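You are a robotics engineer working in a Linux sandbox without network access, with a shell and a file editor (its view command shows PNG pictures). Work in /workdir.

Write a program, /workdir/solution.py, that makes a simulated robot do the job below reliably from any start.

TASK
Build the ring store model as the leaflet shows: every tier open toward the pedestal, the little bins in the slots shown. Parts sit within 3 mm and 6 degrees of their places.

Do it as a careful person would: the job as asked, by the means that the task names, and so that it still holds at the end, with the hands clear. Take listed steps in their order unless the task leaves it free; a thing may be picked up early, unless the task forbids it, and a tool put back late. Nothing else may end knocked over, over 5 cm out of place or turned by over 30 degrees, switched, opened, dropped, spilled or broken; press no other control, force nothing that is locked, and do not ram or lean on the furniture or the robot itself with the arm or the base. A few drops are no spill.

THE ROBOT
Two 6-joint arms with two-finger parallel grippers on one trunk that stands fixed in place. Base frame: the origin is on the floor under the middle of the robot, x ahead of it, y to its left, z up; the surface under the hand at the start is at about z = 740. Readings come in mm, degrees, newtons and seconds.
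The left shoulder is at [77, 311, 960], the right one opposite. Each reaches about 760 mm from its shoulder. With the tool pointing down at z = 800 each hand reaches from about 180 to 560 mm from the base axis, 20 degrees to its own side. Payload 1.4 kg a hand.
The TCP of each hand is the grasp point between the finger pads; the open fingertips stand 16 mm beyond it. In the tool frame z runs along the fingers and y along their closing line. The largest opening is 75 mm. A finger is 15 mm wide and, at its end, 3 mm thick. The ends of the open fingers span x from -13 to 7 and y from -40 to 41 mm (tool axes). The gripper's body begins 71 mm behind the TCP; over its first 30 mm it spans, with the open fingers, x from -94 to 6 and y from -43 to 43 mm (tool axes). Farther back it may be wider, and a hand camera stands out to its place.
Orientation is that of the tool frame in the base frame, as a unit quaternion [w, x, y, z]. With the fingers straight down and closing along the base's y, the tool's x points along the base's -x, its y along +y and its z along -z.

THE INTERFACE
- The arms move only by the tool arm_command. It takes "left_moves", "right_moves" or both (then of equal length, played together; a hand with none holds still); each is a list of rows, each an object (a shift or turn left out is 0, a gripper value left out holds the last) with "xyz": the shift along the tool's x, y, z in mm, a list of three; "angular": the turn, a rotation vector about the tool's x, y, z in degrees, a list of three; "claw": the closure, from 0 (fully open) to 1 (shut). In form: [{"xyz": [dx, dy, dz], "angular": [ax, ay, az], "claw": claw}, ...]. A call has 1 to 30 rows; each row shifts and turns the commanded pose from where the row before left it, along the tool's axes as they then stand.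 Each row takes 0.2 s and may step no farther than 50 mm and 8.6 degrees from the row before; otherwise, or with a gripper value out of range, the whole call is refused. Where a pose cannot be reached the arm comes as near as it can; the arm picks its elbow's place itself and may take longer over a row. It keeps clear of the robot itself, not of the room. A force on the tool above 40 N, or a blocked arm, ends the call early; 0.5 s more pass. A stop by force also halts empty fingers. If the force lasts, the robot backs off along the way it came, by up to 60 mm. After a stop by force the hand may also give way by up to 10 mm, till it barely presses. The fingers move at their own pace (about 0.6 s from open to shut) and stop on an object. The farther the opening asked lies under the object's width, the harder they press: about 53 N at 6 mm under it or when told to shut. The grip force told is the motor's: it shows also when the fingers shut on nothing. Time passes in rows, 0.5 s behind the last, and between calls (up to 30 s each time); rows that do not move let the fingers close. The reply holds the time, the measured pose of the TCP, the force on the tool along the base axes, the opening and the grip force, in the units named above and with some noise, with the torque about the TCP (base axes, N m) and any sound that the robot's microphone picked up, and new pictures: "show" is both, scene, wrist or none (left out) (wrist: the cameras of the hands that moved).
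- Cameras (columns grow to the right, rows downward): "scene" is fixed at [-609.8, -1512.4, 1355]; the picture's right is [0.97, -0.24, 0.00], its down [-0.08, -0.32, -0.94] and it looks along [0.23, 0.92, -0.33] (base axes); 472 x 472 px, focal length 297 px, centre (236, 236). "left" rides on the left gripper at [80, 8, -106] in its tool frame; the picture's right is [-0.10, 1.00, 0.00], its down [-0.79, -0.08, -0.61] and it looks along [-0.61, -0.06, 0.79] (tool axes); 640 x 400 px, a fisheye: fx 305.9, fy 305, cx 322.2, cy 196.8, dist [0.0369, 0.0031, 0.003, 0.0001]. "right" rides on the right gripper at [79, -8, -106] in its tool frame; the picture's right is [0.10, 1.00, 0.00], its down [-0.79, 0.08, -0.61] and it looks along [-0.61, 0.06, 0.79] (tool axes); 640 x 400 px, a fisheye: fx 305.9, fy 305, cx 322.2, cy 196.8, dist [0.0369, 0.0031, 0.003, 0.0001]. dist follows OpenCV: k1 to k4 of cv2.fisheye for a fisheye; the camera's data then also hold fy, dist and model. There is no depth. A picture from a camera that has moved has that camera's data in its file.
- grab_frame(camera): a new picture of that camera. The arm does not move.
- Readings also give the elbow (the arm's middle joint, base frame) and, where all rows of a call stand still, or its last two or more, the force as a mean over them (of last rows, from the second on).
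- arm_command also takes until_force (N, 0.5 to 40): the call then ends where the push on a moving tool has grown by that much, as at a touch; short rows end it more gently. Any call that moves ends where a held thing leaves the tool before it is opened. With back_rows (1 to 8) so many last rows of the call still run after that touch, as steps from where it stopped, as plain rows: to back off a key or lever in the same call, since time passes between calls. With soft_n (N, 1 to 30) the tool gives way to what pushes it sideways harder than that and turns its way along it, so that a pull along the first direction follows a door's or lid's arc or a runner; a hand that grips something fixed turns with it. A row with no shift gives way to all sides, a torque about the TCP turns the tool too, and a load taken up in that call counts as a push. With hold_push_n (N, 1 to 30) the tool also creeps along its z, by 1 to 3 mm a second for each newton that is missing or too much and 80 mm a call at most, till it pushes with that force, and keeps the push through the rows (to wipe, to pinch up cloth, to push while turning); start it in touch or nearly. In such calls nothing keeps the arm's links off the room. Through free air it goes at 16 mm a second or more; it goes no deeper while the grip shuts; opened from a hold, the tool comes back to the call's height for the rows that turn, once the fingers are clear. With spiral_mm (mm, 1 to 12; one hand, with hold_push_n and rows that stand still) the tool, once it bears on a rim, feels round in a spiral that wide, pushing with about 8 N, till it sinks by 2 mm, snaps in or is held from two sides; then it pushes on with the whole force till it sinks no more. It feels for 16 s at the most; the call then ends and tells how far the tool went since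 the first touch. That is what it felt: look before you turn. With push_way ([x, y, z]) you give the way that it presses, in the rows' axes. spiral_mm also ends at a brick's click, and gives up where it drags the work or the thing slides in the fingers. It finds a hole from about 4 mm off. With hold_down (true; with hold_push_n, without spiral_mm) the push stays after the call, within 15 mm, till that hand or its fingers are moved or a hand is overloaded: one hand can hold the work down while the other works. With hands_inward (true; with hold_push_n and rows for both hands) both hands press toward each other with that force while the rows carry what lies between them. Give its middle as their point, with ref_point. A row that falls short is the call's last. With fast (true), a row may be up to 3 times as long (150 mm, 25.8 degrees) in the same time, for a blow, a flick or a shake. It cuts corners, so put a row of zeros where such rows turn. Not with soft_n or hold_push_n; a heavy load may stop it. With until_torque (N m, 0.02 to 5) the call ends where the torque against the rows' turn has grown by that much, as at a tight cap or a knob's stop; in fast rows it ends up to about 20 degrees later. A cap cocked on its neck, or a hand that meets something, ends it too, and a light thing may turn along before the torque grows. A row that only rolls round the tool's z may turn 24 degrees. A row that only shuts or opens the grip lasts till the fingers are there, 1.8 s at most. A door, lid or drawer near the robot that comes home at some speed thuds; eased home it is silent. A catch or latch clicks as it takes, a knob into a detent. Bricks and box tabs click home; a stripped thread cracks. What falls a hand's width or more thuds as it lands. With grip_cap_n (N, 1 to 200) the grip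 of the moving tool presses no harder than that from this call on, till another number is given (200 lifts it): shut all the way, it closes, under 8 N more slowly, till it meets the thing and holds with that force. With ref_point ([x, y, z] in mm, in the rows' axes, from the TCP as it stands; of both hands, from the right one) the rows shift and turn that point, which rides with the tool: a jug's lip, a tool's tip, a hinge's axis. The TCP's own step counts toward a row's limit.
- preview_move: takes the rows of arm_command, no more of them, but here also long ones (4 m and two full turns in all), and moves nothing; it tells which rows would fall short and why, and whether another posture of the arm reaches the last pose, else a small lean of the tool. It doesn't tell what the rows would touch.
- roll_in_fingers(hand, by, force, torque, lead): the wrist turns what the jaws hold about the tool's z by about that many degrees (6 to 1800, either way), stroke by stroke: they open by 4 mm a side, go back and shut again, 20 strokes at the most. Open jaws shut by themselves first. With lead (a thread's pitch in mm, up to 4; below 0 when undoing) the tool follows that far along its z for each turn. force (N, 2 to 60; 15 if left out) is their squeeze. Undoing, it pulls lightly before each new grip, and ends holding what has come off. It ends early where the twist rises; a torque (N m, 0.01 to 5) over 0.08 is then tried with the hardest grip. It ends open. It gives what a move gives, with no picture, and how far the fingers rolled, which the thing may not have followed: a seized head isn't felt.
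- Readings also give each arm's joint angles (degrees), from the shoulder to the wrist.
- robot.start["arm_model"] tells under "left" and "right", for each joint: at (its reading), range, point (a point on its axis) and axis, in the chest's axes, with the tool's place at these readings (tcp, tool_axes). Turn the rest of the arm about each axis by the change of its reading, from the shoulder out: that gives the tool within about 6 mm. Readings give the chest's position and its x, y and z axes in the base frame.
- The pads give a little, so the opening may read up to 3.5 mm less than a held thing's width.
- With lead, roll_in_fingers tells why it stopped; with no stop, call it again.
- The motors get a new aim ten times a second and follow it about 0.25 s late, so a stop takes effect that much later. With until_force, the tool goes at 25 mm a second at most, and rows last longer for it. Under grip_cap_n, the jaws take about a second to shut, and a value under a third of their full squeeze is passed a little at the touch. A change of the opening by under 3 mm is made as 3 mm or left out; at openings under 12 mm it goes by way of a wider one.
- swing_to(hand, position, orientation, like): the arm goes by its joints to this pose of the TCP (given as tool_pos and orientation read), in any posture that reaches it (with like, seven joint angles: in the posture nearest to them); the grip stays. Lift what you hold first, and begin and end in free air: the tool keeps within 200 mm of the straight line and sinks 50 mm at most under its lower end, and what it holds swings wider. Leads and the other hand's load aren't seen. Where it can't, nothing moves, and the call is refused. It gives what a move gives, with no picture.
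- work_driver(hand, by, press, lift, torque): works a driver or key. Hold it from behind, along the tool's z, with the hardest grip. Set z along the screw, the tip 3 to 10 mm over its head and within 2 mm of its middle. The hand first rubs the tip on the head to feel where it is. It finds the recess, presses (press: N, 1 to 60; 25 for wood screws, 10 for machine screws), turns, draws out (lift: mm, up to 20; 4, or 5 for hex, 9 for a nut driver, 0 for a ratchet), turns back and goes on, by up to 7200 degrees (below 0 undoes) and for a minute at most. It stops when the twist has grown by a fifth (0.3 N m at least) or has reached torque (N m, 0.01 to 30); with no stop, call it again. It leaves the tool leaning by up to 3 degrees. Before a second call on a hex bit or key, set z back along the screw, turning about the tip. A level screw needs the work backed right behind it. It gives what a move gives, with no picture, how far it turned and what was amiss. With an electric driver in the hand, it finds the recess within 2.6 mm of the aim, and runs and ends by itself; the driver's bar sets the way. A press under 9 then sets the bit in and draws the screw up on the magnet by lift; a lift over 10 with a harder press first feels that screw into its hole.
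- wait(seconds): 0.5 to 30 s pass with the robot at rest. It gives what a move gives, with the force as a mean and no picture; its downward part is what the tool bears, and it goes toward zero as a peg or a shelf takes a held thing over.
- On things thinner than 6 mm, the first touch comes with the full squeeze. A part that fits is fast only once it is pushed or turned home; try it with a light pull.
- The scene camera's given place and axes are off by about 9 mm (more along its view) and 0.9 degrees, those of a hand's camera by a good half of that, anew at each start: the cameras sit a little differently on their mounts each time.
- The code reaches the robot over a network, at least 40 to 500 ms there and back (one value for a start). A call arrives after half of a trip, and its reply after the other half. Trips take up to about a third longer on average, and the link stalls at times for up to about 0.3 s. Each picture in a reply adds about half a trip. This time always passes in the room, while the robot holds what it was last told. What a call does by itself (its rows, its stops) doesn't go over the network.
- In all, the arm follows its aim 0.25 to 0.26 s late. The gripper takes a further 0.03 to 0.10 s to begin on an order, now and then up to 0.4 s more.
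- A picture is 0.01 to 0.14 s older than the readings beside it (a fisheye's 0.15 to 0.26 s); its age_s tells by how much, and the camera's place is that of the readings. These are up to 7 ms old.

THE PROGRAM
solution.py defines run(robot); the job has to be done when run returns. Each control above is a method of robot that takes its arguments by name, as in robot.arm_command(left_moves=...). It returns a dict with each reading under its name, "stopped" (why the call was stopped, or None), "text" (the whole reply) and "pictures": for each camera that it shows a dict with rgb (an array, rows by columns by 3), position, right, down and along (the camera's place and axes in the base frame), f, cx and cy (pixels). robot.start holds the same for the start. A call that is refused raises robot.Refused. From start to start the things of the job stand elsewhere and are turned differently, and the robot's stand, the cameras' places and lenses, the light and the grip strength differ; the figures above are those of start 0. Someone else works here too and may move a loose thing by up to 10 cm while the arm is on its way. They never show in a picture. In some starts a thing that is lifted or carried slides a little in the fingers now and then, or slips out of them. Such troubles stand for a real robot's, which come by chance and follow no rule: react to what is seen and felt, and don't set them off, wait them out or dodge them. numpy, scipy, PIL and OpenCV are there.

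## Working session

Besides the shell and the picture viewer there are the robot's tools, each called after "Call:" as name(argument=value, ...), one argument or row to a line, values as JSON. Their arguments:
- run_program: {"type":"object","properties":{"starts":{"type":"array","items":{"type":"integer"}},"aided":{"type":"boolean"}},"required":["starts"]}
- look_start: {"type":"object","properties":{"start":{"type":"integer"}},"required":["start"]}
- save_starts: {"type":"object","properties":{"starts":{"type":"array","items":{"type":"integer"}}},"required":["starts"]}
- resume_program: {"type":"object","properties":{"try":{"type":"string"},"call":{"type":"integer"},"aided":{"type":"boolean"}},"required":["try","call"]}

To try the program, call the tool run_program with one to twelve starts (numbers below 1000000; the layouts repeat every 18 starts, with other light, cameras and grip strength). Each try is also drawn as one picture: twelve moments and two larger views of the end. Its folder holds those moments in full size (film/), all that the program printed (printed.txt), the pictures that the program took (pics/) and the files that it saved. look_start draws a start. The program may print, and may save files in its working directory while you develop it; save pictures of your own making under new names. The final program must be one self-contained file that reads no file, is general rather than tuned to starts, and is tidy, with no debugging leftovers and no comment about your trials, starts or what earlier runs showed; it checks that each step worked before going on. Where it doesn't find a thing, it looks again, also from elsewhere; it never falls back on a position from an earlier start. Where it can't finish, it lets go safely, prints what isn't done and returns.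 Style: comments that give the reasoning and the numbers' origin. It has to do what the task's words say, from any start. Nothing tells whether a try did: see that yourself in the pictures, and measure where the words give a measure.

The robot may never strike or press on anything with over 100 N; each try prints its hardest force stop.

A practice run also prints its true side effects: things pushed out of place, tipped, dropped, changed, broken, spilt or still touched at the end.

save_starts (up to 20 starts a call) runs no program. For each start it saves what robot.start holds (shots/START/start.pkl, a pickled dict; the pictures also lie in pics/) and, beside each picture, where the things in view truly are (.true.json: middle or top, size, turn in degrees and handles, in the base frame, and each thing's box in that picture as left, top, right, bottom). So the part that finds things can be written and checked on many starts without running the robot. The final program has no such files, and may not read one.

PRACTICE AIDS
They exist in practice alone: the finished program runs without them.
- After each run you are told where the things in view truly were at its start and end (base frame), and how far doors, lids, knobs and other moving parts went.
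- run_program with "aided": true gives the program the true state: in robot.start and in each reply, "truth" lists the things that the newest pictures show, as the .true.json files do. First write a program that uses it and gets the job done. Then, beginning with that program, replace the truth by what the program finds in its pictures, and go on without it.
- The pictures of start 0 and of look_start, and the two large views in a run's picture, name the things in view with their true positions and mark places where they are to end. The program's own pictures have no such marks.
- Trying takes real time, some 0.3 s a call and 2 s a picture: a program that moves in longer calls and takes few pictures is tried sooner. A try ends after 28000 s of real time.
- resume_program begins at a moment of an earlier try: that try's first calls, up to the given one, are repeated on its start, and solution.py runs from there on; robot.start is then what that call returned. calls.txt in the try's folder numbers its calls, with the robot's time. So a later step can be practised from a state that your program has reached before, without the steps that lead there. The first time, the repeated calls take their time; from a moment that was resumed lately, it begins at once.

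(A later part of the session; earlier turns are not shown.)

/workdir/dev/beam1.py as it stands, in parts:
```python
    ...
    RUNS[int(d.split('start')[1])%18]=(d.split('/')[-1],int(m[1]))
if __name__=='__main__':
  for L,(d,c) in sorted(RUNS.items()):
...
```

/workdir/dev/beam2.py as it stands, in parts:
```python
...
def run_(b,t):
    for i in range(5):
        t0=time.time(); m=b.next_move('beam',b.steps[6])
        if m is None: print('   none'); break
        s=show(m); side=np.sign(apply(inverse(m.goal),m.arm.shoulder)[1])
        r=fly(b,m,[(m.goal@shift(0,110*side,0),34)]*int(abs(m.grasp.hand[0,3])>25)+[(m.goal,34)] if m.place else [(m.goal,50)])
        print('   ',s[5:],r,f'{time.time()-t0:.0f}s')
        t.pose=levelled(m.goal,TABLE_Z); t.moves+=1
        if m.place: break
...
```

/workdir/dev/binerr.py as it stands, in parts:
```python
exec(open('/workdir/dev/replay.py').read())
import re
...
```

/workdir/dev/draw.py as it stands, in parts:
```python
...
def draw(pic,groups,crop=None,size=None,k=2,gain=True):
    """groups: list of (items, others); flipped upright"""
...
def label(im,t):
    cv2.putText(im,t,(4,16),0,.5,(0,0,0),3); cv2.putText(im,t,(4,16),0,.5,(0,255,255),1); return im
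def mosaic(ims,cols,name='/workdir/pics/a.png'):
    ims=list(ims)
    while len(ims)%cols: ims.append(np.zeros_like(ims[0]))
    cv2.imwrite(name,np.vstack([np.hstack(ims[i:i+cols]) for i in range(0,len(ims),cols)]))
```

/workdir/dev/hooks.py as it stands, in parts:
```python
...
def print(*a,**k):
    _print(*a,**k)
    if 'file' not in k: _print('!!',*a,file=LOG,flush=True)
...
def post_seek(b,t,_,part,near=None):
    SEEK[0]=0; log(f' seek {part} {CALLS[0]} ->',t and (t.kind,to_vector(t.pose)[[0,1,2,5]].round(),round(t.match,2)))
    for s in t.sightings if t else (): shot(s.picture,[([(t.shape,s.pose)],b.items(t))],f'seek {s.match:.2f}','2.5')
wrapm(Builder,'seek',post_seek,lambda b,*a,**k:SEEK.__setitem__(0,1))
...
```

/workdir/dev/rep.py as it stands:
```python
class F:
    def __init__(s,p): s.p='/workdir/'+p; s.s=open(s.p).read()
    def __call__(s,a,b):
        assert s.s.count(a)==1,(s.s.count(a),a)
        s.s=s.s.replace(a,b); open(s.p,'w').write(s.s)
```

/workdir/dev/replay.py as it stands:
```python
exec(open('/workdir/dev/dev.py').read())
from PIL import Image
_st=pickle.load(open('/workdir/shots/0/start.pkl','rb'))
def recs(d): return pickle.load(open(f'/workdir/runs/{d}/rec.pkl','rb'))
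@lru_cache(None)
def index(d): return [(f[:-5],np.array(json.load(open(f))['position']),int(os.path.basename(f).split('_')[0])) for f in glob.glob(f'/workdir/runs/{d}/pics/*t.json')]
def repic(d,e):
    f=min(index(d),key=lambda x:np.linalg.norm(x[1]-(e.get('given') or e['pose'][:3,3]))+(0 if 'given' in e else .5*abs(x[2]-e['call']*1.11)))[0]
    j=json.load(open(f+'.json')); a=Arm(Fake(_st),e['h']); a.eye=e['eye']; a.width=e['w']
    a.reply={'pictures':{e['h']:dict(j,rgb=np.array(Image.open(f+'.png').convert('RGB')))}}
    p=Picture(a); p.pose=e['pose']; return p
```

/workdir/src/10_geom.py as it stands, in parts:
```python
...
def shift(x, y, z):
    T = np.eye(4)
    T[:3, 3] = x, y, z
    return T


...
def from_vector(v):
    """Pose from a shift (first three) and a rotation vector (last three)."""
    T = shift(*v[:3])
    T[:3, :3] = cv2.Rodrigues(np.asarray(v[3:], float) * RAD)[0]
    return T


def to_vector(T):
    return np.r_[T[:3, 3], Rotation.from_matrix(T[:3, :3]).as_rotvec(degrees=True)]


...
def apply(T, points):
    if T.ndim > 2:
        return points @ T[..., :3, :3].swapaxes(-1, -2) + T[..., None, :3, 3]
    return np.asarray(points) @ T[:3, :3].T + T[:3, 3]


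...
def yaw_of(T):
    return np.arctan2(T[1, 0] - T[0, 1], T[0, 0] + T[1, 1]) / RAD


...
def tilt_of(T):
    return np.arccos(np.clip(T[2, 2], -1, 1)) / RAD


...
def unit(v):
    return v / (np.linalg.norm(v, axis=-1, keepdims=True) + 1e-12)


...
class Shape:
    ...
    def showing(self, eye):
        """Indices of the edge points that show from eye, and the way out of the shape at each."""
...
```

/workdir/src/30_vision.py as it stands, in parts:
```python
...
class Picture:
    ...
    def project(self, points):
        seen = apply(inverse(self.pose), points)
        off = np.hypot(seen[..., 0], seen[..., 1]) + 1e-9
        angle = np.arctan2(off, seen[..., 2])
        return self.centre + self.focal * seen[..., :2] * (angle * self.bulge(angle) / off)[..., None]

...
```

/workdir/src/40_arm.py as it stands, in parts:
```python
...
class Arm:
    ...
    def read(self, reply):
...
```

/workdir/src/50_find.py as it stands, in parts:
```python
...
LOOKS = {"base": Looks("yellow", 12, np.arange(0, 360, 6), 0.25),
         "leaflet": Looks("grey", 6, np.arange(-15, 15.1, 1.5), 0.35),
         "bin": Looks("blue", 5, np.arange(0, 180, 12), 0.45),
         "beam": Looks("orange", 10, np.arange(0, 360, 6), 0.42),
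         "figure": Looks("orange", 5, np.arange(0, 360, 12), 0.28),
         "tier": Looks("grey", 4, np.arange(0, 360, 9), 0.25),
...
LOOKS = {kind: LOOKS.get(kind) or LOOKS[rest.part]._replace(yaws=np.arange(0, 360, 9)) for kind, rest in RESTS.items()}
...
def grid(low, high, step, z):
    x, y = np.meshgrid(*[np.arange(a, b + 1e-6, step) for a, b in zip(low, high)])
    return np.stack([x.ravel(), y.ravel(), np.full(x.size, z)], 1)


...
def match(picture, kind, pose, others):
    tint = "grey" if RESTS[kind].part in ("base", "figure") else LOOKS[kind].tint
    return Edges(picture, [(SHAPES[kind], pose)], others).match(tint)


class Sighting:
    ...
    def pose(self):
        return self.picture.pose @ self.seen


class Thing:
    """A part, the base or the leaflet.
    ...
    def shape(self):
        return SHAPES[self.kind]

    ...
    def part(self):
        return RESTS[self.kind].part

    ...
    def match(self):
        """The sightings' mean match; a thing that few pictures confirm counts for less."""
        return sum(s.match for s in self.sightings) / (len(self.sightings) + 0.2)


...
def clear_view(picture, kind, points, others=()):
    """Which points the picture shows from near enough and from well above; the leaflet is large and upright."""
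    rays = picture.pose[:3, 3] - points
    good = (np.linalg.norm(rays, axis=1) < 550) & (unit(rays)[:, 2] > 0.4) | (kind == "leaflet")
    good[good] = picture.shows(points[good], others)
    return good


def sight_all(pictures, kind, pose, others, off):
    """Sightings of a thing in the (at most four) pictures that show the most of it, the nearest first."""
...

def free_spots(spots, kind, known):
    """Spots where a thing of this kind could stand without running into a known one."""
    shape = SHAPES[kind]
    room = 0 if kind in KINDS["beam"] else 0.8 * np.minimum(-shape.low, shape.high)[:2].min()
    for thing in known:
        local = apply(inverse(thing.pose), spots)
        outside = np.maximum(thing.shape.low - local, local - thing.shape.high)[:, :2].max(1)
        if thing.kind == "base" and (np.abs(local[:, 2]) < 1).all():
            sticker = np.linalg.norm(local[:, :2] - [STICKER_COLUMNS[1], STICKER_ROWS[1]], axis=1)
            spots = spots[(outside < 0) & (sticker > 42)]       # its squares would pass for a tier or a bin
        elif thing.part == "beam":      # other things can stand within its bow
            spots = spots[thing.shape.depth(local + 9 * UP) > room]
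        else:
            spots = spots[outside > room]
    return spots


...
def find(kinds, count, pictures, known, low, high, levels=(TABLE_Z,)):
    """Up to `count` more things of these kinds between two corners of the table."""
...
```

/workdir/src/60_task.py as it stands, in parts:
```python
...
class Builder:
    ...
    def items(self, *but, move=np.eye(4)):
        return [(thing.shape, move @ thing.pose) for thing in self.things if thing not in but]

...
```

```bash
cd /workdir; cat > /tmp/a.py <<'E'
exec(open('dev/replay.py').read())
R=[e for e in recs('056_start74') if e['tag']=='drop']
e=R[14]
print({k:(v if k not in('truth','things') else len(v)) for k,v in e.items() if k not in ('pose','eye')})
print(e['things'][:2]); print(e['truth'][:3])
E
python /tmp/a.py; cat dev/hooks.py | head -70; cat dev/draw.py
```

```text
{'tag': 'drop', 'call': 158, 'given': [438.9, 20.0, 1046.4], 'h': 'right', 'w': 75.0, 'things': 19, 'n': 2, 'part': 'tier', 'near': array([465.02, -58.09, 740.  ]), 'what': 'edge', 'truth': 16}
[('base', array([[  -1.  ,    0.01,    0.  ,  406.45],
       [  -0.01,   -1.  ,    0.  , -165.01],
       [   0.  ,    0.  ,    1.  ,  754.  ],
       [   0.  ,    0.  ,    0.  ,    1.  ]]), None), ('leaflet', array([[   1.  ,   -0.06,    0.  ,  606.64],
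       [   0.06,    1.  ,    0.  , -198.69],
       [   0.  ,    0.  ,    1.  ,  740.  ],
       [   0.  ,    0.  ,    0.  ,    1.  ]]), None)]
[{'name': 'model base', 'centre': [417.0, -162.0, 751.0], 'size': [280.0, 220.0, 22.0], 'yaw': -179.0, 'tilt': 0, 'foot_top_z': [740.0, 762.0]}, {'name': 'rack tier', 'centre': [418.0, -231.0, 776.0], 'size': [58.0, 56.0, 44.0], 'yaw': -179.0, 'tilt': 0, 'foot_top_z': [754.0, 798.0]}, {'name': 'rack tier', 'centre': [293.0, 32.0, 762.0], 'size': [58.0, 56.0, 44.0], 'yaw': -83.0, 'tilt': 0, 'foot_top_z': [740.0, 784.0]}]
# dev wrapper: logging, overlays, state saving
exec(open('/workdir/dev/dev.py').read())
LOG=open('log.txt','w'); IMS=[]; CALLS=[0]; T0=time.time()
def log(*a): print(*a,file=LOG,flush=True)
class Counting:
    def __init__(s,r): s.r=r; s.start=r.start; s.Refused=r.Refused
    def __getattr__(s,n):
        f=getattr(s.r,n)
        def g(**k):
            CALLS[0]+=1; r=f(**k); x=[l for l in r['text'].split('\n') if not l.startswith(('left_','right_','chest','t:','left j','right j','stops so far','head pan'))]
            if x: log('    call',CALLS[0],x)
            return r
        return g
def gname(arm,g):
    H=g.hand; return f"{arm.name[0].upper()}w{g.width}y{wrap(yaw_of(H@rot(1,180))):.0f}p{np.arcsin(-H[2,0])/RAD:.0f}{'' if np.allclose(H,g.pick) else 'S'}"
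def wrapm(cls,name,after=None,before=None):
    f=getattr(cls,name)
    def g(s,*a,**k):
        b=before(s,*a,**k) if before else None
        r=f(s,*a,**k)
        if after: after(s,r,b,*a,**k)
        return r
    setattr(cls,name,g)
def state(b):
    return dict(call=CALLS[0],steps=b.steps and [[tuple(p) for p in s] for s in b.steps],things=[(t.kind,t.pose,t.place,[]) for t in b.things],table=b.planner.table,
        arms=[{k:getattr(a,k) for k in('errors','eye','sag','way','aim')} for a in b.arms])
def restore(b,S):
    CALLS[0]=S['call']; b.steps=[[Place(*p) for p in s] for s in S['steps']]
    for k,T,p,f in S['things']: t=Thing(k,T); t.place,t.failed=p,f; b.things.append(t)
    b.base=b.things[0]; b.planner=Planner(b.arms,b.things,[Thing(p.kind,b.base.pose@p.pose) for s in b.steps for p in s]); b.planner.table=S['table']
    for a,d in zip(b.arms,S['arms']): a.__dict__.update(d)
NM=[0]
def flush():
    if IMS: os.makedirs('m',exist_ok=True); mosaic(IMS[-16:],4,f'm/{NM[0]:03d}.jpg'); IMS.clear()
def pre_carry(b,m):
    flush(); NM[0]=CALLS[0]; os.makedirs('st',exist_ok=True); pickle.dump(state(b),open(f'st/{CALLS[0]}.pkl','wb'))
    log(f"== call {CALLS[0]} real {time.time()-T0:.0f} {m.thing.kind} {to_vector(m.thing.pose)[[0,1,5]].round()} {gname(m.arm,m.grasp)} cost {m.cost:.1f} -> {m.place or to_vector(m.goal)[[0,1,5]].round()} {m.kind[len(m.thing.part):]}")
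wrapm(Builder,'carry',before=pre_carry)
def shot(p,groups,text,crop='1.7'): IMS.append(label(draw(p,groups,crop,380),f'{CALLS[0]} {text}'))
REC=[]
def rec(b,p,tag,**k): REC.append(dict(tag=tag,call=p.call,given=p.given,h=p.arm.name,pose=p.pose,eye=p.arm.eye,w=p.arm.width,things=[(t.kind,t.pose,t.place) for t in b.things],**k))
_pi=Picture.__init__
def pinit(p,arm): _pi(p,arm); p.call=CALLS[0]; p.given=[round(float(x),1) for x in arm.reply['pictures'][arm.name]['position']]; p.width=arm.width
Picture.__init__=pinit
_sight=Builder.sight
def sight(b,p,t,off):
    old=t.pose; rec(b,p,'sight',i=b.things.index(t),off=off)
    try: return _sight(b,p,t,off)
    finally:
        m=match(p,t.kind,t.pose,b.items(t)); log(f'  sight {m:.2f} moved',to_vector(inverse(old)@t.pose)[[0,1,2,5]].round(1)); shot(p,[([t.item],b.items(t))],f'sight {m:.2f}','1.7' if m>.25 else '4')
Builder.sight=sight
LAST={}
def post_load(b,r,old,p,others): LAST['load']=(match(p,p.arm.load.kind,p.hand@p.arm.held,others),to_vector(p.arm.held@inverse(old))); rec(b,p,'load',i=b.things.index(p.arm.load),old=old,held=p.arm.held); r or shot(p,[([(p.arm.load.shape,p.hand@p.arm.held)],[])],f"load {LAST['load'][0]:.2f}",'2.5')
wrapm(Builder,'sight_load',post_load,lambda b,p,o:p.arm.held)
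_track=track
def track(*a,**k): LAST['fit']=_track(*a,**k); return LAST['fit']
def post_site(b,site,_,p,goal,others,*x):
    built=[(t.shape,site@t.pose) for t in b.things if t.place or t is b.base]; score=Edges(p,built,others).match('grey'); a=p.arm; rec(b,p,'site',goal=goal,site=site); LAST['site']=site,score
    if a.load:
        rel=to_vector(inverse(site@goal)@others[0][1]).round(1); log(f"  {CALLS[0]} rel {rel} site {to_vector(inverse(goal)@site@goal)[:3].round(1)} {score:.2f} load {LAST['load'][0]:.2f} {LAST['load'][1][[0,2,4]].round(1)} f {a.force.round()}")
        shot(p,[(others,built),(built,others)],f'{rel[:3]}')
wrapm(Builder,'sight_site',post_site)
wrapm(Offset,'__init__',lambda o,r,_,k,g,T:LAST.__setitem__('off',((o.aside,o.highest,o.turn),to_vector(inverse(g)@T))))
def post_sits(b,r,_,p,t,goal,site,n):
    log('  sits',r,np.array(LAST['off'][0]).round(1),LAST['off'][1][[0,1,2,5]].round(1),f"site {LAST['site'][1]:.2f}"); shot(p,[([t.item],[(Shape([box(-900,900,-900,900,-900,900)],spacing=900),t.pose)])],f'done {r}','2.2')
wrapm(Builder,'sits',post_sits)
_print=print
def print(*a,**k):
    _print(*a,**k)
    if 'file' not in k: _print('!!',*a,file=LOG,flush=True)
np.set_printoptions(precision=2,suppress=True,linewidth=170)
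def draw(pic,groups,crop=None,size=None,k=2,gain=True):
    """groups: list of (items, others); flipped upright"""
    if crop is None: crop=(0,0,640,400)
    if isinstance(crop,str):
        a=np.vstack([pic.project(apply(T,sh.corners)) for sh,T in groups[0][0]]); c=(a.min(0)+a.max(0))/2; h=int((a.max(0)-a.min(0)).max()/2*float(crop)+8); crop=(int(c[0])-h,int(c[1])-h,int(c[0])+h,int(c[1])+h)
    if size: k=size/(crop[2]-crop[0])
    w,h=int(round((crop[2]-crop[0])*k)),int(round((crop[3]-crop[1])*k))
    M=np.array([[-k,0,k*crop[2]],[0,-k,k*crop[3]]],float)
    im=cv2.warpAffine(pic.rgb[...,::-1].copy(),M,(w,h),flags=cv2.INTER_CUBIC)
    im=np.clip(im*(235/max(np.percentile(im,99),1) if gain else 1),0,255).astype(np.uint8)
    for j,(items,others) in enumerate(groups):
        if not items: continue
        for p in Edges(pic,items,others).pixels@M[:,:2].T+M[:,2]: cv2.circle(im,(int(p[0]*16),int(p[1]*16)),10,[(0,0,255),(0,200,0),(255,0,255),(0,255,255)][j%4],-1,cv2.LINE_AA,4)
    return im
def label(im,t):
    cv2.putText(im,t,(4,16),0,.5,(0,0,0),3); cv2.putText(im,t,(4,16),0,.5,(0,255,255),1); return im
def mosaic(ims,cols,name='/workdir/pics/a.png'):
    ims=list(ims)
    while len(ims)%cols: ims.append(np.zeros_like(ims[0]))
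    cv2.imwrite(name,np.vstack([np.hstack(ims[i:i+cols]) for i in range(0,len(ims),cols)]))
```

```bash
cd /workdir; cat > dev/cases.py <<'E'
exec(open('/workdir/dev/replay.py').read())
def cases():
    out=[]
    for s in range(74,80):
        d=f'056_start{s}'; R=[e for e in recs(d) if e['tag']=='drop']
        for n in sorted({e['n'] for e in R}):
            E=[e for e in R if e['n']==n]; part=E[0]['part']
            known=[]
            for k,T,p in E[0]['things']: t=Thing(k,T); t.place=p; known.append(t)
            tr=None
            for e in E[::-1]:
                T=[x for x in e['truth'] or [] if part.replace('figure','arm') in x['name'] and all(np.linalg.norm(np.array(x['centre'][:2])-apply(o.pose,o.shape.centre)[:2]-(np.array(e['truth'][0]['centre'][:2])-known[0].pose[:2,3] if 'base' in e['truth'][0]['name'] else 0))>12 for o in known if o.kind==part)]
                if T:
                    x=min(T,key=lambda x:np.linalg.norm(np.array(x['centre'][:2])-E[-1]['near'][:2]))
                    if np.linalg.norm(np.array(x['centre'][:2])-E[-1]['near'][:2])<60: tr=x; break
            out.append(dict(name=f'{s}#{n}',d=d,E=E,part=part,known=known,truth=tr,what=E[0]['what'],near=E[0]['near'],near2=E[-1]['near']))
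    return out
if __name__=='__main__' and len(sys.argv)>1 and sys.argv[1]=='list':
    for c in cases(): print(c['name'],c['part'],c['what'],len(c['E']),c['near'][:2].round(),c['near2'][:2].round(),c['truth'] and (c['truth']['centre'],c['truth']['tilt'],c['truth']['foot_top_z']))
E
python dev/cases.py list
```

```text
74#0 tier on tier 7 [265.  48.] [242.  67.] ([242.0, 67.0, 770.0], 90, [739.0, 801.0])
74#1 pedestal on figure 7 [ 382. -415.] [ 382. -415.] None
74#2 tier edge 7 [465. -58.] [484. -37.] ([484.0, -37.0, 772.0], 23, [740.0, 803.0])
74#3 tier on tier 7 [403. 130.] [389. 124.] ([389.0, 124.0, 764.0], 4, [740.0, 788.0])
74#4 bin edge 7 [ 272. -251.] [ 237. -254.] ([237.0, -254.0, 766.0], 86, [738.0, 794.0])
74#5 bin edge 7 [ 446. -270.] [ 553. -394.] ([553.0, -394.0, 755.0], 0, [740.0, 770.0])
74#6 bin plate 7 [ 405. -171.] [ 417. -160.] ([417.0, -160.0, 769.0], 0, [754.0, 784.0])
74#7 tier on beam 7 [605. 246.] [540. 235.] ([540.0, 235.0, 768.0], 90, [740.0, 796.0])
74#8 bin on bin 7 [ 266. -641.] [ 284. -626.] ([284.0, -626.0, 755.0], 0, [740.0, 770.0])
75#0 tier on tier 7 [375. 450.] [371. 407.] None
75#1 bin on bin 7 [ 580. -133.] [ 574. -102.] ([574.0, -102.0, 756.0], 86, [738.0, 775.0])
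75#2 bin on bin 6 [ 300. -342.] [ 296. -353.] None
75#3 bin edge 7 [347.   3.] [348.   2.] ([348.0, 2.0, 769.0], 0, [754.0, 784.0])
75#4 figure on sign 7 [ 519. -262.] [ 519. -262.] None
75#5 bin on bin 7 [ 556. -398.] [ 526. -372.] ([526.0, -372.0, 755.0], 0, [740.0, 770.0])
75#6 pedestal edge 7 [ 424. -139.] [ 424. -139.] ([424.0, -152.0, 783.0], 3, [754.0, 812.0])
75#7 tier on beam 7 [568. 281.] [569. 233.] ([569.0, 233.0, 774.0], 90, [740.0, 808.0])
76#0 sign on pedestal 7 [ 278. -164.] [ 278. -164.] None
76#1 bin edge 7 [413. -21.] [466.  11.] ([466.0, 11.0, 755.0], 0, [740.0, 770.0])
76#2 tier on tier 7 [221.  46.] [267.  27.] ([267.0, 27.0, 768.0], 90, [740.0, 796.0])
76#3 tier on tier 7 [326. 254.] [344. 264.] ([344.0, 264.0, 762.0], 0, [740.0, 784.0])
76#4 bin on bin 7 [ 358. -545.] [ 375. -536.] ([375.0, -536.0, 755.0], 0, [740.0, 770.0])
76#5 tier on beam 7 [549. 126.] [536. 140.] ([536.0, 140.0, 780.0], 0, [758.0, 802.0])
76#6 bin plate 7 [ 437. -258.] [ 467. -290.] ([467.0, -290.0, 780.0], 86, [752.0, 808.0])
76#7 bin edge 7 [ 551. -107.] [577. -84.] ([577.0, -84.0, 762.0], 20, [739.0, 786.0])
76#8 figure plate 7 [ 413. -119.] [ 413. -119.] None
77#0 tier on tier 7 [251.  24.] [235.  40.] None
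77#1 tier on tier 7 [267. 219.] [230. 216.] None
77#2 bin on tier 7 [ 265. -104.] [313. -69.] ([313.0, -69.0, 769.0], 180, [754.0, 784.0])
77#3 tier on tier 7 [453. 149.] [399. 136.] ([399.0, 136.0, 765.0], 106, [727.0, 802.0])
77#4 figure plate 7 [ 477. -107.] [ 477. -107.] None
77#5 tier on bin 3 [ 294. -375.] [ 294. -375.] ([299.0, -422.0, 764.0], 106, [727.0, 801.0])
78#0 tier edge 7 [340.  22.] [331.  24.] ([331.0, 24.0, 771.0], 21, [740.0, 803.0])
78#1 bin on bin 6 [ 267. -178.] [ 302. -375.] None
78#2 figure plate 7 [ 450. -109.] [ 450. -109.] None
78#3 tier on beam 7 [601. 274.] [623. 273.] ([623.0, 273.0, 774.0], 26, [737.0, 811.0])
78#4 bin on sign 7 [ 504. -518.] [ 353. -440.] ([353.0, -440.0, 16.0], 86, [-2.0, 35.0])
78#5 bin on sign 7 [ 527. -520.] [ 353. -440.] ([353.0, -440.0, 16.0], 86, [-2.0, 35.0])
79#0 tier edge 7 [287.   5.] [263.   1.] ([263.0, 1.0, 771.0], 15, [740.0, 802.0])
79#1 bin on bin 7 [ 251. -188.] [ 251. -188.] None
79#2 pedestal on bin 7 [ 310. -437.] [ 310. -437.] None
79#3 tier edge 7 [412. 136.] [404. 156.] ([404.0, 156.0, 770.0], 19, [740.0, 800.0])
79#4 tier on beam 7 [579. 290.] [606. 283.] ([606.0, 283.0, 768.0], 90, [740.0, 796.0])
79#5 tier on tier 7 [246. 334.] [225. 357.] None
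79#6 bin edge 7 [ 467. -155.] [ 549. -257.] ([549.0, -257.0, 755.0], 0, [740.0, 770.0])
79#7 sign plate 7 [ 418. -111.] [ 418. -111.] None
```

```bash
cd /workdir; cat > dev/base_find.py <<'E'
exec(open('/workdir/dev/cases.py').read())
# baseline: the level search on each drop case
sel=sys.argv[1:]
ims=[]
for c in cases():
    if sel and c['name'][:2] not in sel and c['name'] not in sel: continue
    P=[repic(c['d'],e) for e in c['E']]; t0=time.time(); part=c['part']; p=c['near2']
    f=find(KINDS[part],1,P,c['known'],p[:2]-60,p[:2]+60,[TABLE_Z,PLATE_Z])
    tr=c['truth']
    if f:
        t=f[0]; C=apply(t.pose,t.shape.centre)
        print(c['name'],t.kind,f'{t.match:.2f}/{CLOSE*LOOKS[t.kind].least:.2f}',len(t.sightings),C.round(),tr and (tr['centre'],tr['tilt']),f'{time.time()-t0:.0f}s',flush=True)
    else: print(c['name'],part,'none',tr and (tr['centre'],tr['tilt']),flush=True)
E
cat > /tmp/e.py <<'E'
exec(open('/workdir/dev/rep.py').read()); rep=F('src/50_find.py')
rep('''def free_spots(spots, kind, known):
    """Spots where a thing of this kind could stand without running into a known one."""
    shape = SHAPES[kind]
    room = 0 if kind in KINDS["beam"] else 0.8 * np.minimum(-shape.low, shape.high)[:2].min()''','''def free_spots(spots, kind, known):
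    """Spots where a thing of this kind could stand without running into a known one, even if it has pushed that."""
    shape = SHAPES[kind]
    room = 0 if kind in KINDS["beam"] else 0.5 * np.minimum(-shape.low, shape.high)[:2].min()''')
E
python /tmp/e.py; (python dev/base_find.py 74 75 76 > /tmp/o1 2>&1 & python dev/base_find.py 77 78 79 > /tmp/o2 2>&1; wait); cat /tmp/o1 /tmp/o2
```

```text
74#0 tier on its right 0.44/0.33 4 [236.  66. 769.] ([242.0, 67.0, 770.0], 90) 10s
74#1 pedestal none None
74#2 tier none ([484.0, -37.0, 772.0], 23)
74#3 tier 0.43/0.33 4 [382. 123. 762.] ([389.0, 124.0, 764.0], 4) 9s
74#4 bin on its back 0.75/0.59 4 [ 220. -257.  768.] ([237.0, -254.0, 766.0], 86) 3s
74#5 bin 0.81/0.59 4 [ 539. -397.  755.] ([553.0, -394.0, 755.0], 0) 2s
74#6 bin 0.79/0.59 4 [ 397. -166.  769.] ([417.0, -160.0, 769.0], 0) 3s
74#7 tier on its back 0.42/0.33 4 [534. 231. 768.] ([540.0, 235.0, 768.0], 90) 8s
74#8 bin on its left 0.81/0.59 4 [ 336. -665.  759.] ([284.0, -626.0, 755.0], 0) 2s
75#0 tier none None
75#1 bin on its left 0.76/0.59 4 [582. -94. 759.] ([574.0, -102.0, 756.0], 86) 5s
75#2 bin none None
75#3 bin 0.81/0.59 4 [354.   7. 769.] ([348.0, 2.0, 769.0], 0) 4s
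75#4 figure none None
75#5 bin none ([526.0, -372.0, 755.0], 0)
75#6 pedestal 0.63/0.45 4 [ 432. -147.  782.] ([424.0, -152.0, 783.0], 3) 3s
75#7 tier on its left 0.33/0.33 4 [562. 247. 769.] ([569.0, 233.0, 774.0], 90) 10s
76#0 sign on its back 0.68/0.59 4 [ 287. -121.  749.] None 4s
76#1 bin 0.80/0.59 4 [470.  -5. 755.] ([466.0, 11.0, 755.0], 0) 4s
76#2 tier 0.43/0.33 4 [220. -15. 762.] ([267.0, 27.0, 768.0], 90) 10s
76#3 tier none ([344.0, 264.0, 762.0], 0)
76#4 bin 0.81/0.59 4 [ 307. -566.  755.] ([375.0, -536.0, 755.0], 0) 2s
76#5 tier none ([536.0, 140.0, 780.0], 0)
76#6 bin on its back 0.81/0.59 4 [ 459. -309.  768.] ([467.0, -290.0, 780.0], 86) 5s
76#7 bin upside down 0.59/0.59 4 [ 585. -109.  755.] ([577.0, -84.0, 762.0], 20) 5s
76#8 figure none None
77#0 tier none None
77#1 tier none None
77#2 bin none ([313.0, -69.0, 769.0], 180)
77#3 tier upside down 0.43/0.33 4 [355. 140. 762.] ([399.0, 136.0, 765.0], 106) 8s
77#4 figure on its left 0.52/0.36 4 [ 411. -111.  769.] None 5s
77#5 tier on its front 0.52/0.33 3 [ 303. -425.  767.] ([299.0, -422.0, 764.0], 106) 6s
78#0 tier 0.33/0.33 4 [318.  23. 762.] ([331.0, 24.0, 771.0], 21) 15s
78#1 bin none None
78#2 figure 0.53/0.36 4 [ 441. -101.  794.] None 4s
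78#3 tier none ([623.0, 273.0, 774.0], 26)
78#4 bin none ([353.0, -440.0, 16.0], 86)
78#5 bin none ([353.0, -440.0, 16.0], 86)
79#0 tier upside down 0.47/0.33 4 [271.  -2. 762.] ([263.0, 1.0, 771.0], 15) 14s
79#1 bin 0.77/0.59 4 [ 243. -158.  755.] None 3s
79#2 pedestal none None
79#3 tier 0.32/0.33 4 [414. 150. 762.] ([404.0, 156.0, 770.0], 19) 17s
79#4 tier on its back 0.47/0.33 4 [620. 278. 768.] ([606.0, 283.0, 768.0], 90) 8s
79#5 tier none None
79#6 bin 0.81/0.59 4 [ 552. -261.  755.] ([549.0, -257.0, 755.0], 0) 2s
79#7 sign on its back 0.57/0.59 4 [ 413. -171.  749.] None 5s
```

```bash
cd /workdir; cat > dev/showc.py <<'E'
exec(open('/workdir/dev/cases.py').read())
ims=[]
for c in cases():
    if c['name'] not in sys.argv[1:]: continue
    for e in c['E'][-3:-2]:
        p=repic(c['d'],e); u,v=p.project(c['near2']+15*UP).astype(int); h=130
        K=[t.item for t in c['known'] if t.kind not in('leaflet','base')]
        ims.append(label(draw(p,[(K,[])],(u-h,v-h,u+h,v+h),380),c['name']+' '+c['part']+' '+c['what']))
mosaic(ims,5)
E
python dev/showc.py 74#1 75#0 75#2 75#4 75#5 76#3 76#8 77#0 77#1 77#2 78#1 79#2 79#5 79#7 76#2
```

```text
(no output)
```

View /workdir/pics/a.png

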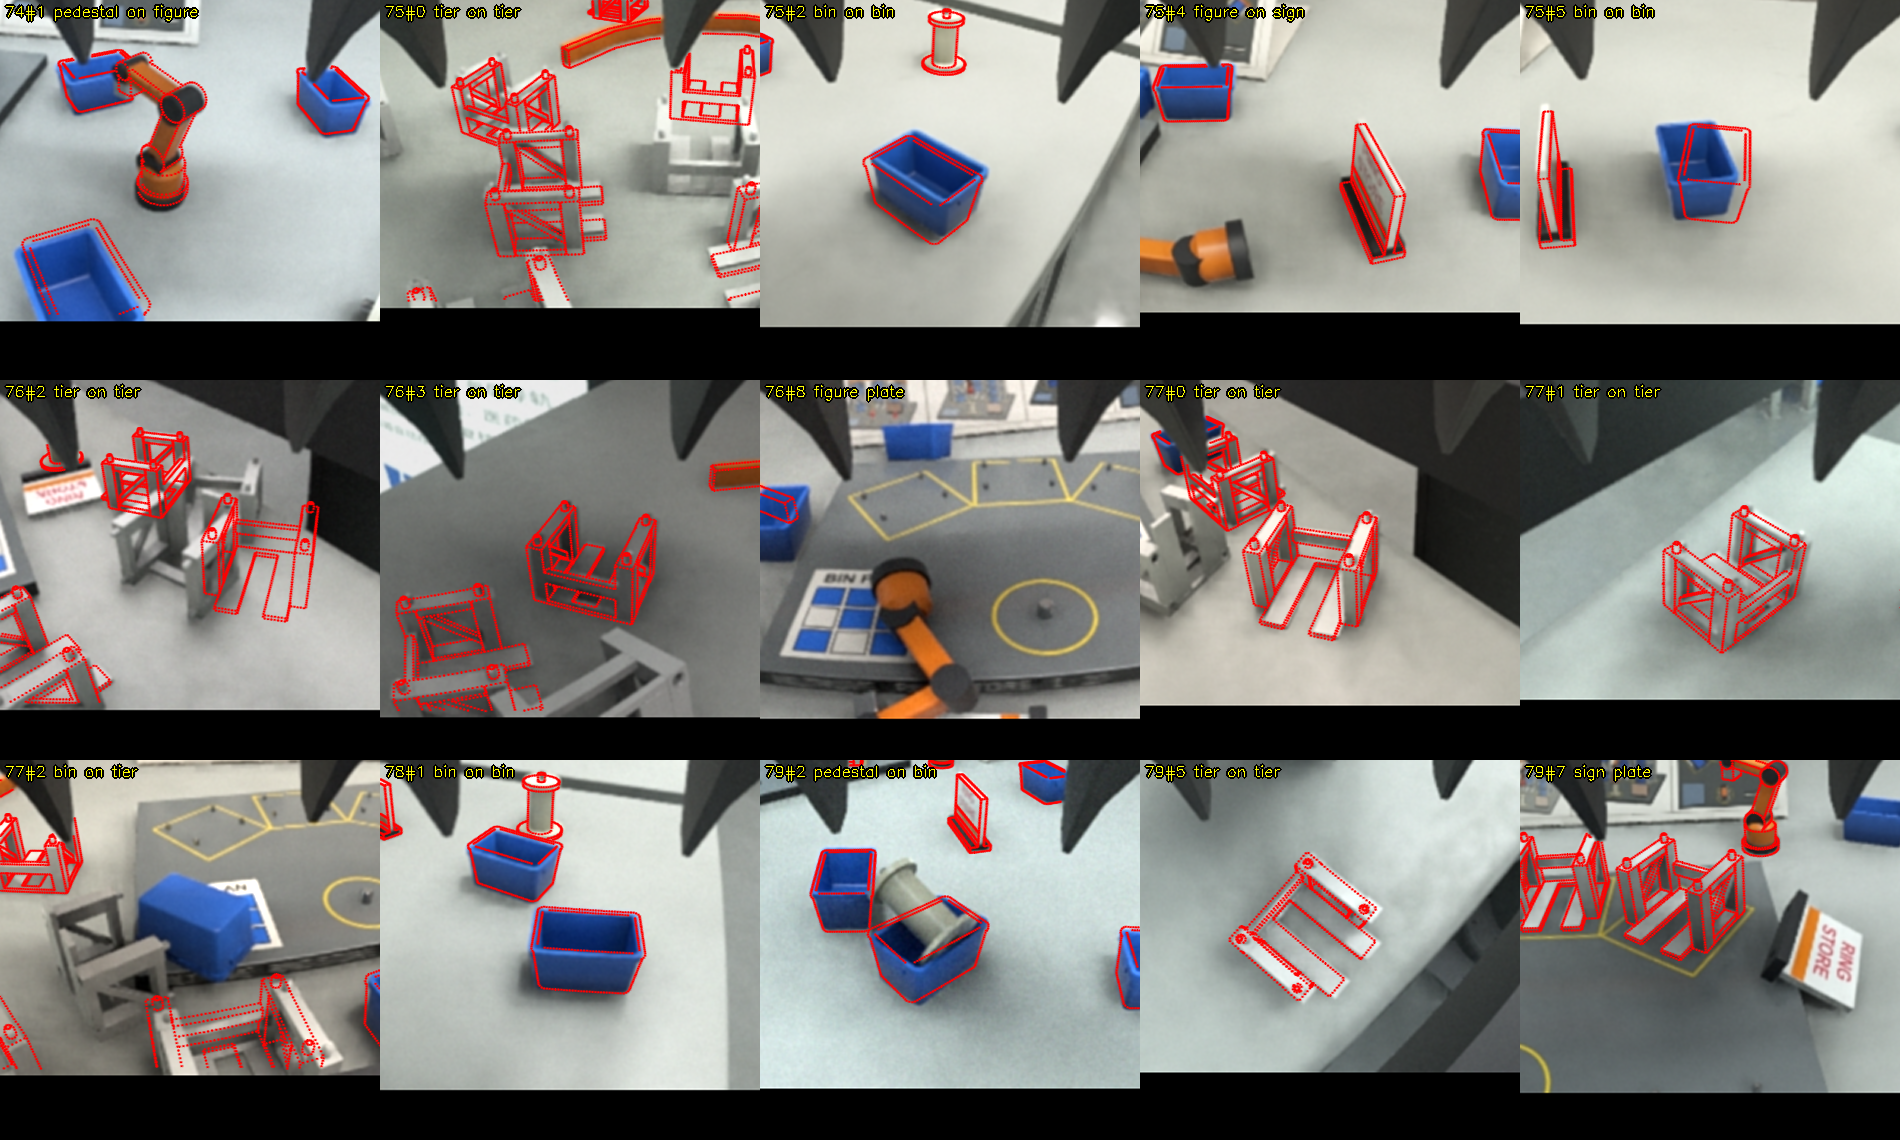

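```bash
cd /workdir; cat > dev/asl.py <<'E'
exec(open('/workdir/dev/cases.py').read())
@lru_cache(maxsize=None)
def outline(kind, elevation, azimuth):
    shape = SHAPES[kind]
    i = shape.showing(shape.centre + (rot(2, azimuth) @ rot(1, -elevation))[:3, 0] * 300)[0]
    if kind == "base":
        i = i[shape.kinds[i] == YELLOW]
    return i[np.linspace(0, len(i) - 1, 90).astype(int)] if len(i) else np.zeros(90, int)

def sweep2(picture, kind, spots, turns):
    shape, looks, eye = SHAPES[kind], LOOKS[kind], picture.pose[:3, 3]
    lines = picture.lines(looks.tint, 0.4 * looks.step)
    R = turns[:, :3, :3].swapaxes(1, 2)
    scores = np.zeros((len(spots), len(turns)),np.float32)
    tiles = np.unique((spots - spots.min(0)) // (10 * looks.step), axis=0, return_inverse=True)[1].ravel()
    for tile in range(tiles.max() + 1):
        middle = spots[tiles == tile].mean(0)
        x, y, z = unit(R @ (eye - middle - [0, 0, shape.centre[2]])).T
        views = zip(15 * np.rint(np.arcsin(z) / RAD / 15), 10 * np.rint(np.arctan2(y, x) / RAD / 10))
        i = np.array([outline(kind, *view) for view in views])
        points = shape.points[i] @ R + turns[:, None, :3, 3] + middle
        pixels = picture.project(points)
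        u, v = np.moveaxis(unit(picture.project(points + shape.tangents[i] @ R) - pixels), -1, 0)
        expected = np.stack([u * u - v * v, 2 * u * v], -1)
        along = np.sum(expected * unit(expected.mean(1, keepdims=True)), -1, keepdims=True) > 0
        weights = [expected * part / (part.sum(1, keepdims=True) + 1) for part in (along, ~along)]
        weights = np.stack(weights, -1).reshape(len(turns), -1, 2).astype(np.float32)
        slopes = np.stack([picture.project(points + axis) - pixels for axis in np.eye(3)[:2]]).reshape(2, -1)
        where = (spots[tiles == tile] - middle)[:, :2].astype(np.float32) @ slopes.astype(np.float32)
        where += pixels.ravel().astype(np.float32)
        found = cv2.remap(lines, where.reshape(len(where), -1, 2), None, cv2.INTER_NEAREST)
        both = found.reshape(len(where), len(turns), -1).transpose(1, 0, 2) @ weights
        scores[tiles == tile] = np.sqrt(both.clip(0).prod(-1)).T
    return scores

LEANS=[rot(2,w)@rot(1,a)@rot(2,-w) for a,n in ((0,1),(11,6),(22,12)) for w in np.arange(n)*360/n]
def fuse(thing):
    middle=shift(*thing.shape.centre); frame=thing.pose@middle
    A=np.vstack([s.weight*s.match for s in thing.sightings]+[1e-3*np.eye(6)])
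    b=np.concatenate([s.weight*s.match@to_vector(inverse(frame)@s.pose@middle) for s in thing.sightings]+[np.zeros(6)])
    thing.pose=frame@from_vector(np.linalg.lstsq(A,b,rcond=None)[0])@inverse(middle)
def aslant(part,pictures,known,point,reach,levels=(TABLE_Z,PLATE_Z),top=8,v=False):
    others=[t.item for t in known]; props=[]
    for kind in KINDS[part]:
        shape,looks=SHAPES[kind],LOOKS[kind]
        spots=grid(point[:2]-reach,point[:2]+reach,looks.step,TABLE_Z)
        shown=np.array([clear_view(p,kind,spots+shape.centre*UP,others) for p in pictures])
        for lean in LEANS:
            turns=lean@rot(2,looks.yaws); turns[:,2,3]=-apply(turns,shape.corners)[...,2].min(1)
            total=np.zeros((len(spots),len(turns)))
            for p,sh in zip(pictures,shown):
                if sh.any(): total[sh]+=sweep2(p,kind,spots[sh],turns)
            total/=shown.sum(0)[:,None]+1
            i,j=np.unravel_index(total.argmax(),total.shape); props.append((total[i,j],kind,shift(*spots[i])@turns[j]))
    props.sort(key=lambda x:-x[0]); found=[]
    for score,kind,pose in props[:top]:
        t=Thing(kind,pose)
        for off in (6,4,2.5):
            t.sightings=sight_all(pictures,kind,t.pose,others,off); fuse(t)
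        t.score=score; found.append(t)
        if v: print('   ',kind,f'{score:.3f} {t.match:.2f}',apply(t.pose,t.shape.centre).round(),round(tilt_of(pose)),round(tilt_of(t.pose)),round(yaw_of(t.pose)),'low',apply(t.pose,t.shape.corners)[:,2].min().round())
    return max(found,key=lambda t:t.match)
if __name__=='__main__':
  ims=[]
  for c in cases():
    if c['name'] not in sys.argv[1:]: continue
    P=[repic(c['d'],e) for e in c['E']]; t0=time.time()
    t=aslant(c['part'],P,c['known'],c['near2'],32,v=True); tr=c['truth']
    print(c['name'],t.kind,f'{t.match:.2f}',apply(t.pose,t.shape.centre).round(),round(tilt_of(t.pose)),tr and (tr['centre'],tr['tilt']),f'{time.time()-t0:.0f}s',flush=True)
    for s in t.sightings[:2]: ims.append(label(draw(s.picture,[([t.item],[k.item for k in c['known']])],'1.6',380),c['name']+f' {s.match:.2f}'))
  mosaic(ims,4,'/workdir/pics/a%s.png'%os.environ.get('N',''))
E
(N=1 python dev/asl.py 74#2 74#4 75#7 76#7  > /tmp/o1 2>&1 & N=2 python dev/asl.py 78#0 78#3 79#0 79#3 > /tmp/o2 2>&1; wait); cat /tmp/o1 /tmp/o2
```

```text
    tier 0.151 0.35 [477. -40. 773.] 22 23 86 low 742.0
    tier 0.119 0.30 [478. -41. 773.] 22 23 84 low 740.0
    tier upside down 0.109 0.26 [475. -44. 768.] 22 23 -95 low 738.0
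    tier upside down 0.109 0.24 [476. -41. 765.] 11 10 -94 low 737.0
    tier 0.107 0.24 [476. -42. 771.] 11 9 85 low 744.0
    tier upside down 0.107 0.17 [475. -45. 766.] 22 22 -97 low 735.0
    tier 0.104 0.18 [476. -40. 767.] 0 1 86 low 745.0
    tier 0.101 0.21 [476. -44. 769.] 11 10 86 low 741.0
74#2 tier 0.35 [477. -40. 773.] 23 ([484.0, -37.0, 772.0], 23) 11s
    bin on its back 0.334 0.76 [ 220. -257.  769.] 0 3 138 low 740.0
    bin on its back 0.281 0.77 [ 220. -257.  769.] 11 4 137 low 740.0
    bin on its back 0.276 0.74 [ 219. -257.  769.] 11 5 137 low 739.0
    bin on its back 0.259 0.53 [ 219. -255.  770.] 11 11 -46 low 740.0
    bin on its back 0.254 0.61 [ 221. -256.  769.] 11 10 43 low 738.0
    bin on its back 0.235 0.52 [ 220. -257.  769.] 11 10 -125 low 738.0
    bin on its back 0.206 0.75 [ 219. -257.  769.] 22 5 137 low 739.0
    bin on its back 0.198 0.55 [ 220. -257.  769.] 11 9 47 low 737.0
74#4 bin on its back 0.77 [ 220. -257.  769.] 4 ([237.0, -254.0, 766.0], 86) 5s
    tier on its left 0.246 0.49 [568. 245. 775.] 11 11 77 low 741.0
    tier on its left 0.203 0.49 [568. 245. 775.] 11 11 77 low 741.0
    tier on its left 0.183 0.31 [562. 247. 774.] 11 6 78 low 742.0
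    tier on its left 0.169 0.41 [565. 245. 774.] 0 8 77 low 741.0
    tier on its left 0.167 0.43 [569. 244. 775.] 22 14 78 low 740.0
    tier on its left 0.160 0.45 [569. 244. 775.] 22 13 77 low 740.0
    tier on its left 0.143 0.27 [559. 246. 773.] 11 7 78 low 742.0
    tier on its right 0.142 0.23 [562. 242. 774.] 11 12 -12 low 741.0
75#7 tier on its left 0.49 [568. 245. 775.] 11 ([569.0, 233.0, 774.0], 90) 9s
    bin 0.446 0.78 [ 581. -106.  759.] 11 15 148 low 738.0
    bin 0.435 0.83 [ 580. -106.  759.] 22 20 148 low 738.0
    bin 0.426 0.81 [ 580. -106.  760.] 22 19 148 low 738.0
    bin on its left 0.408 0.63 [ 582. -107.  762.] 11 9 -32 low 739.0
    bin upside down 0.392 0.65 [ 583. -105.  761.] 11 20 -36 low 736.0
    bin on its left 0.390 0.66 [ 583. -106.  762.] 0 7 -31 low 740.0
    bin on its left 0.390 0.65 [ 581. -106.  762.] 11 13 -34 low 739.0
    bin 0.385 0.59 [ 582. -107.  757.] 11 10 148 low 738.0
76#7 bin 0.83 [ 580. -106.  759.] 20 ([577.0, -84.0, 762.0], 20) 5s
    tier 0.175 0.48 [323.  24. 772.] 22 21 9 low 741.0
    tier 0.140 0.48 [323.  24. 772.] 22 21 9 low 740.0
    tier upside down 0.135 0.23 [328.  26. 759.] 0 3 -171 low 735.0
    tier upside down 0.129 0.34 [325.  25. 767.] 22 21 -172 low 738.0
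    tier upside down 0.123 0.22 [328.  24. 764.] 11 9 -170 low 738.0
    tier upside down 0.120 0.19 [321.  24. 763.] 11 12 -172 low 734.0
    tier upside down 0.118 0.27 [327.  25. 768.] 11 12 -172 low 740.0
    tier 0.118 0.28 [328.  23. 769.] 11 9 9 low 742.0
78#0 tier 0.48 [323.  24. 772.] 21 ([331.0, 24.0, 771.0], 21) 12s
    tier 0.212 0.44 [615. 277. 774.] 22 25 144 low 740.0
    tier upside down 0.170 0.33 [613. 277. 770.] 22 25 -36 low 738.0
    tier upside down 0.145 0.22 [613. 278. 770.] 22 21 -34 low 739.0
    tier 0.143 0.22 [617. 275. 766.] 22 21 141 low 734.0
    tier on its back 0.137 0.23 [613. 274. 772.] 22 24 -35 low 733.0
    tier 0.137 0.24 [615. 277. 774.] 22 21 147 low 742.0
    tier on its back 0.119 0.20 [611. 270. 776.] 22 19 -35 low 739.0
    tier 0.118 0.21 [616. 275. 766.] 11 11 149 low 738.0
78#3 tier 0.44 [615. 277. 774.] 25 ([623.0, 273.0, 774.0], 26) 10s
    tier upside down 0.193 0.41 [273.  -2. 765.] 11 14 -159 low 736.0
    tier 0.168 0.49 [272.  -1. 772.] 11 15 21 low 741.0
    tier 0.164 0.49 [272.  -1. 772.] 22 15 21 low 741.0
    tier upside down 0.159 0.43 [270.  -3. 762.] 0 5 -158 low 737.0
    tier 0.143 0.37 [270.   1. 772.] 11 14 23 low 743.0
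    tier upside down 0.142 0.43 [272.  -2. 766.] 22 18 -159 low 734.0
    tier 0.142 0.25 [271.  -4. 769.] 22 21 22 low 738.0
    tier upside down 0.140 0.34 [267.  -2. 767.] 11 6 -160 low 742.0
79#0 tier 0.49 [272.  -1. 772.] 15 ([263.0, 1.0, 771.0], 15) 10s
    tier 0.184 0.49 [414. 153. 769.] 22 19 -10 low 739.0
    tier 0.179 0.41 [415. 153. 767.] 11 13 -10 low 739.0
    tier 0.151 0.47 [414. 153. 769.] 22 19 -10 low 738.0
    tier 0.139 0.31 [414. 150. 765.] 0 3 -10 low 741.0
    tier 0.134 0.19 [418. 151. 764.] 11 10 -9 low 737.0
    tier upside down 0.133 0.31 [413. 151. 764.] 22 19 170 low 734.0
    tier upside down 0.130 0.23 [421. 149. 759.] 11 9 166 low 733.0
    tier 0.127 0.24 [415. 150. 767.] 11 12 -8 low 737.0
79#3 tier 0.49 [414. 153. 769.] 19 ([404.0, 156.0, 770.0], 19) 10s
```

```bash
cd /workdir; grep -l "robot's body" runs/*/log.txt | tail -20; for s in 74 75 76 77 78 79; do grep -n "body" runs/056_start$s/log.txt | cut -c1-330; done; tail -5 runs/056_start77/calls.txt | cut -c1-400; tail -8 runs/056_start77/printed.txt | cut -c1-300
```

```text
runs/046_start66/log.txt
runs/049_start76/log.txt
runs/056_start75/log.txt
runs/056_start77/log.txt
runs/056_start78/log.txt
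25:    call 86 ["right hand out of reach, approached as far as the arm can: row 18 (row 18: the arm would meet the robot's body; short by 2.0 mm and 8.0 degrees)"]
42:    call 156 ["right hand out of reach, approached as far as the arm can: row 20 (row 20: the arm would meet the robot's body; short by 1.0 mm and 6.0 degrees)"]
100:    call 218 ["right hand out of reach, approached as far as the arm can: row 18 (row 18: the arm would meet the robot's body; short by 2.0 mm and 8.0 degrees)"]
152 636.7 s arm_command
153 640.8 s arm_command
154 646.3 s arm_command
155 650.8 s arm_command
156 655.5 s arm_command
EXC Refused('it found no way there; nothing moved')
calls 157 MB 350 real 319 missing ['tier 1 of the left tower', 'tier 1 of the middle tower', 'tier 1 of the right tower']
```

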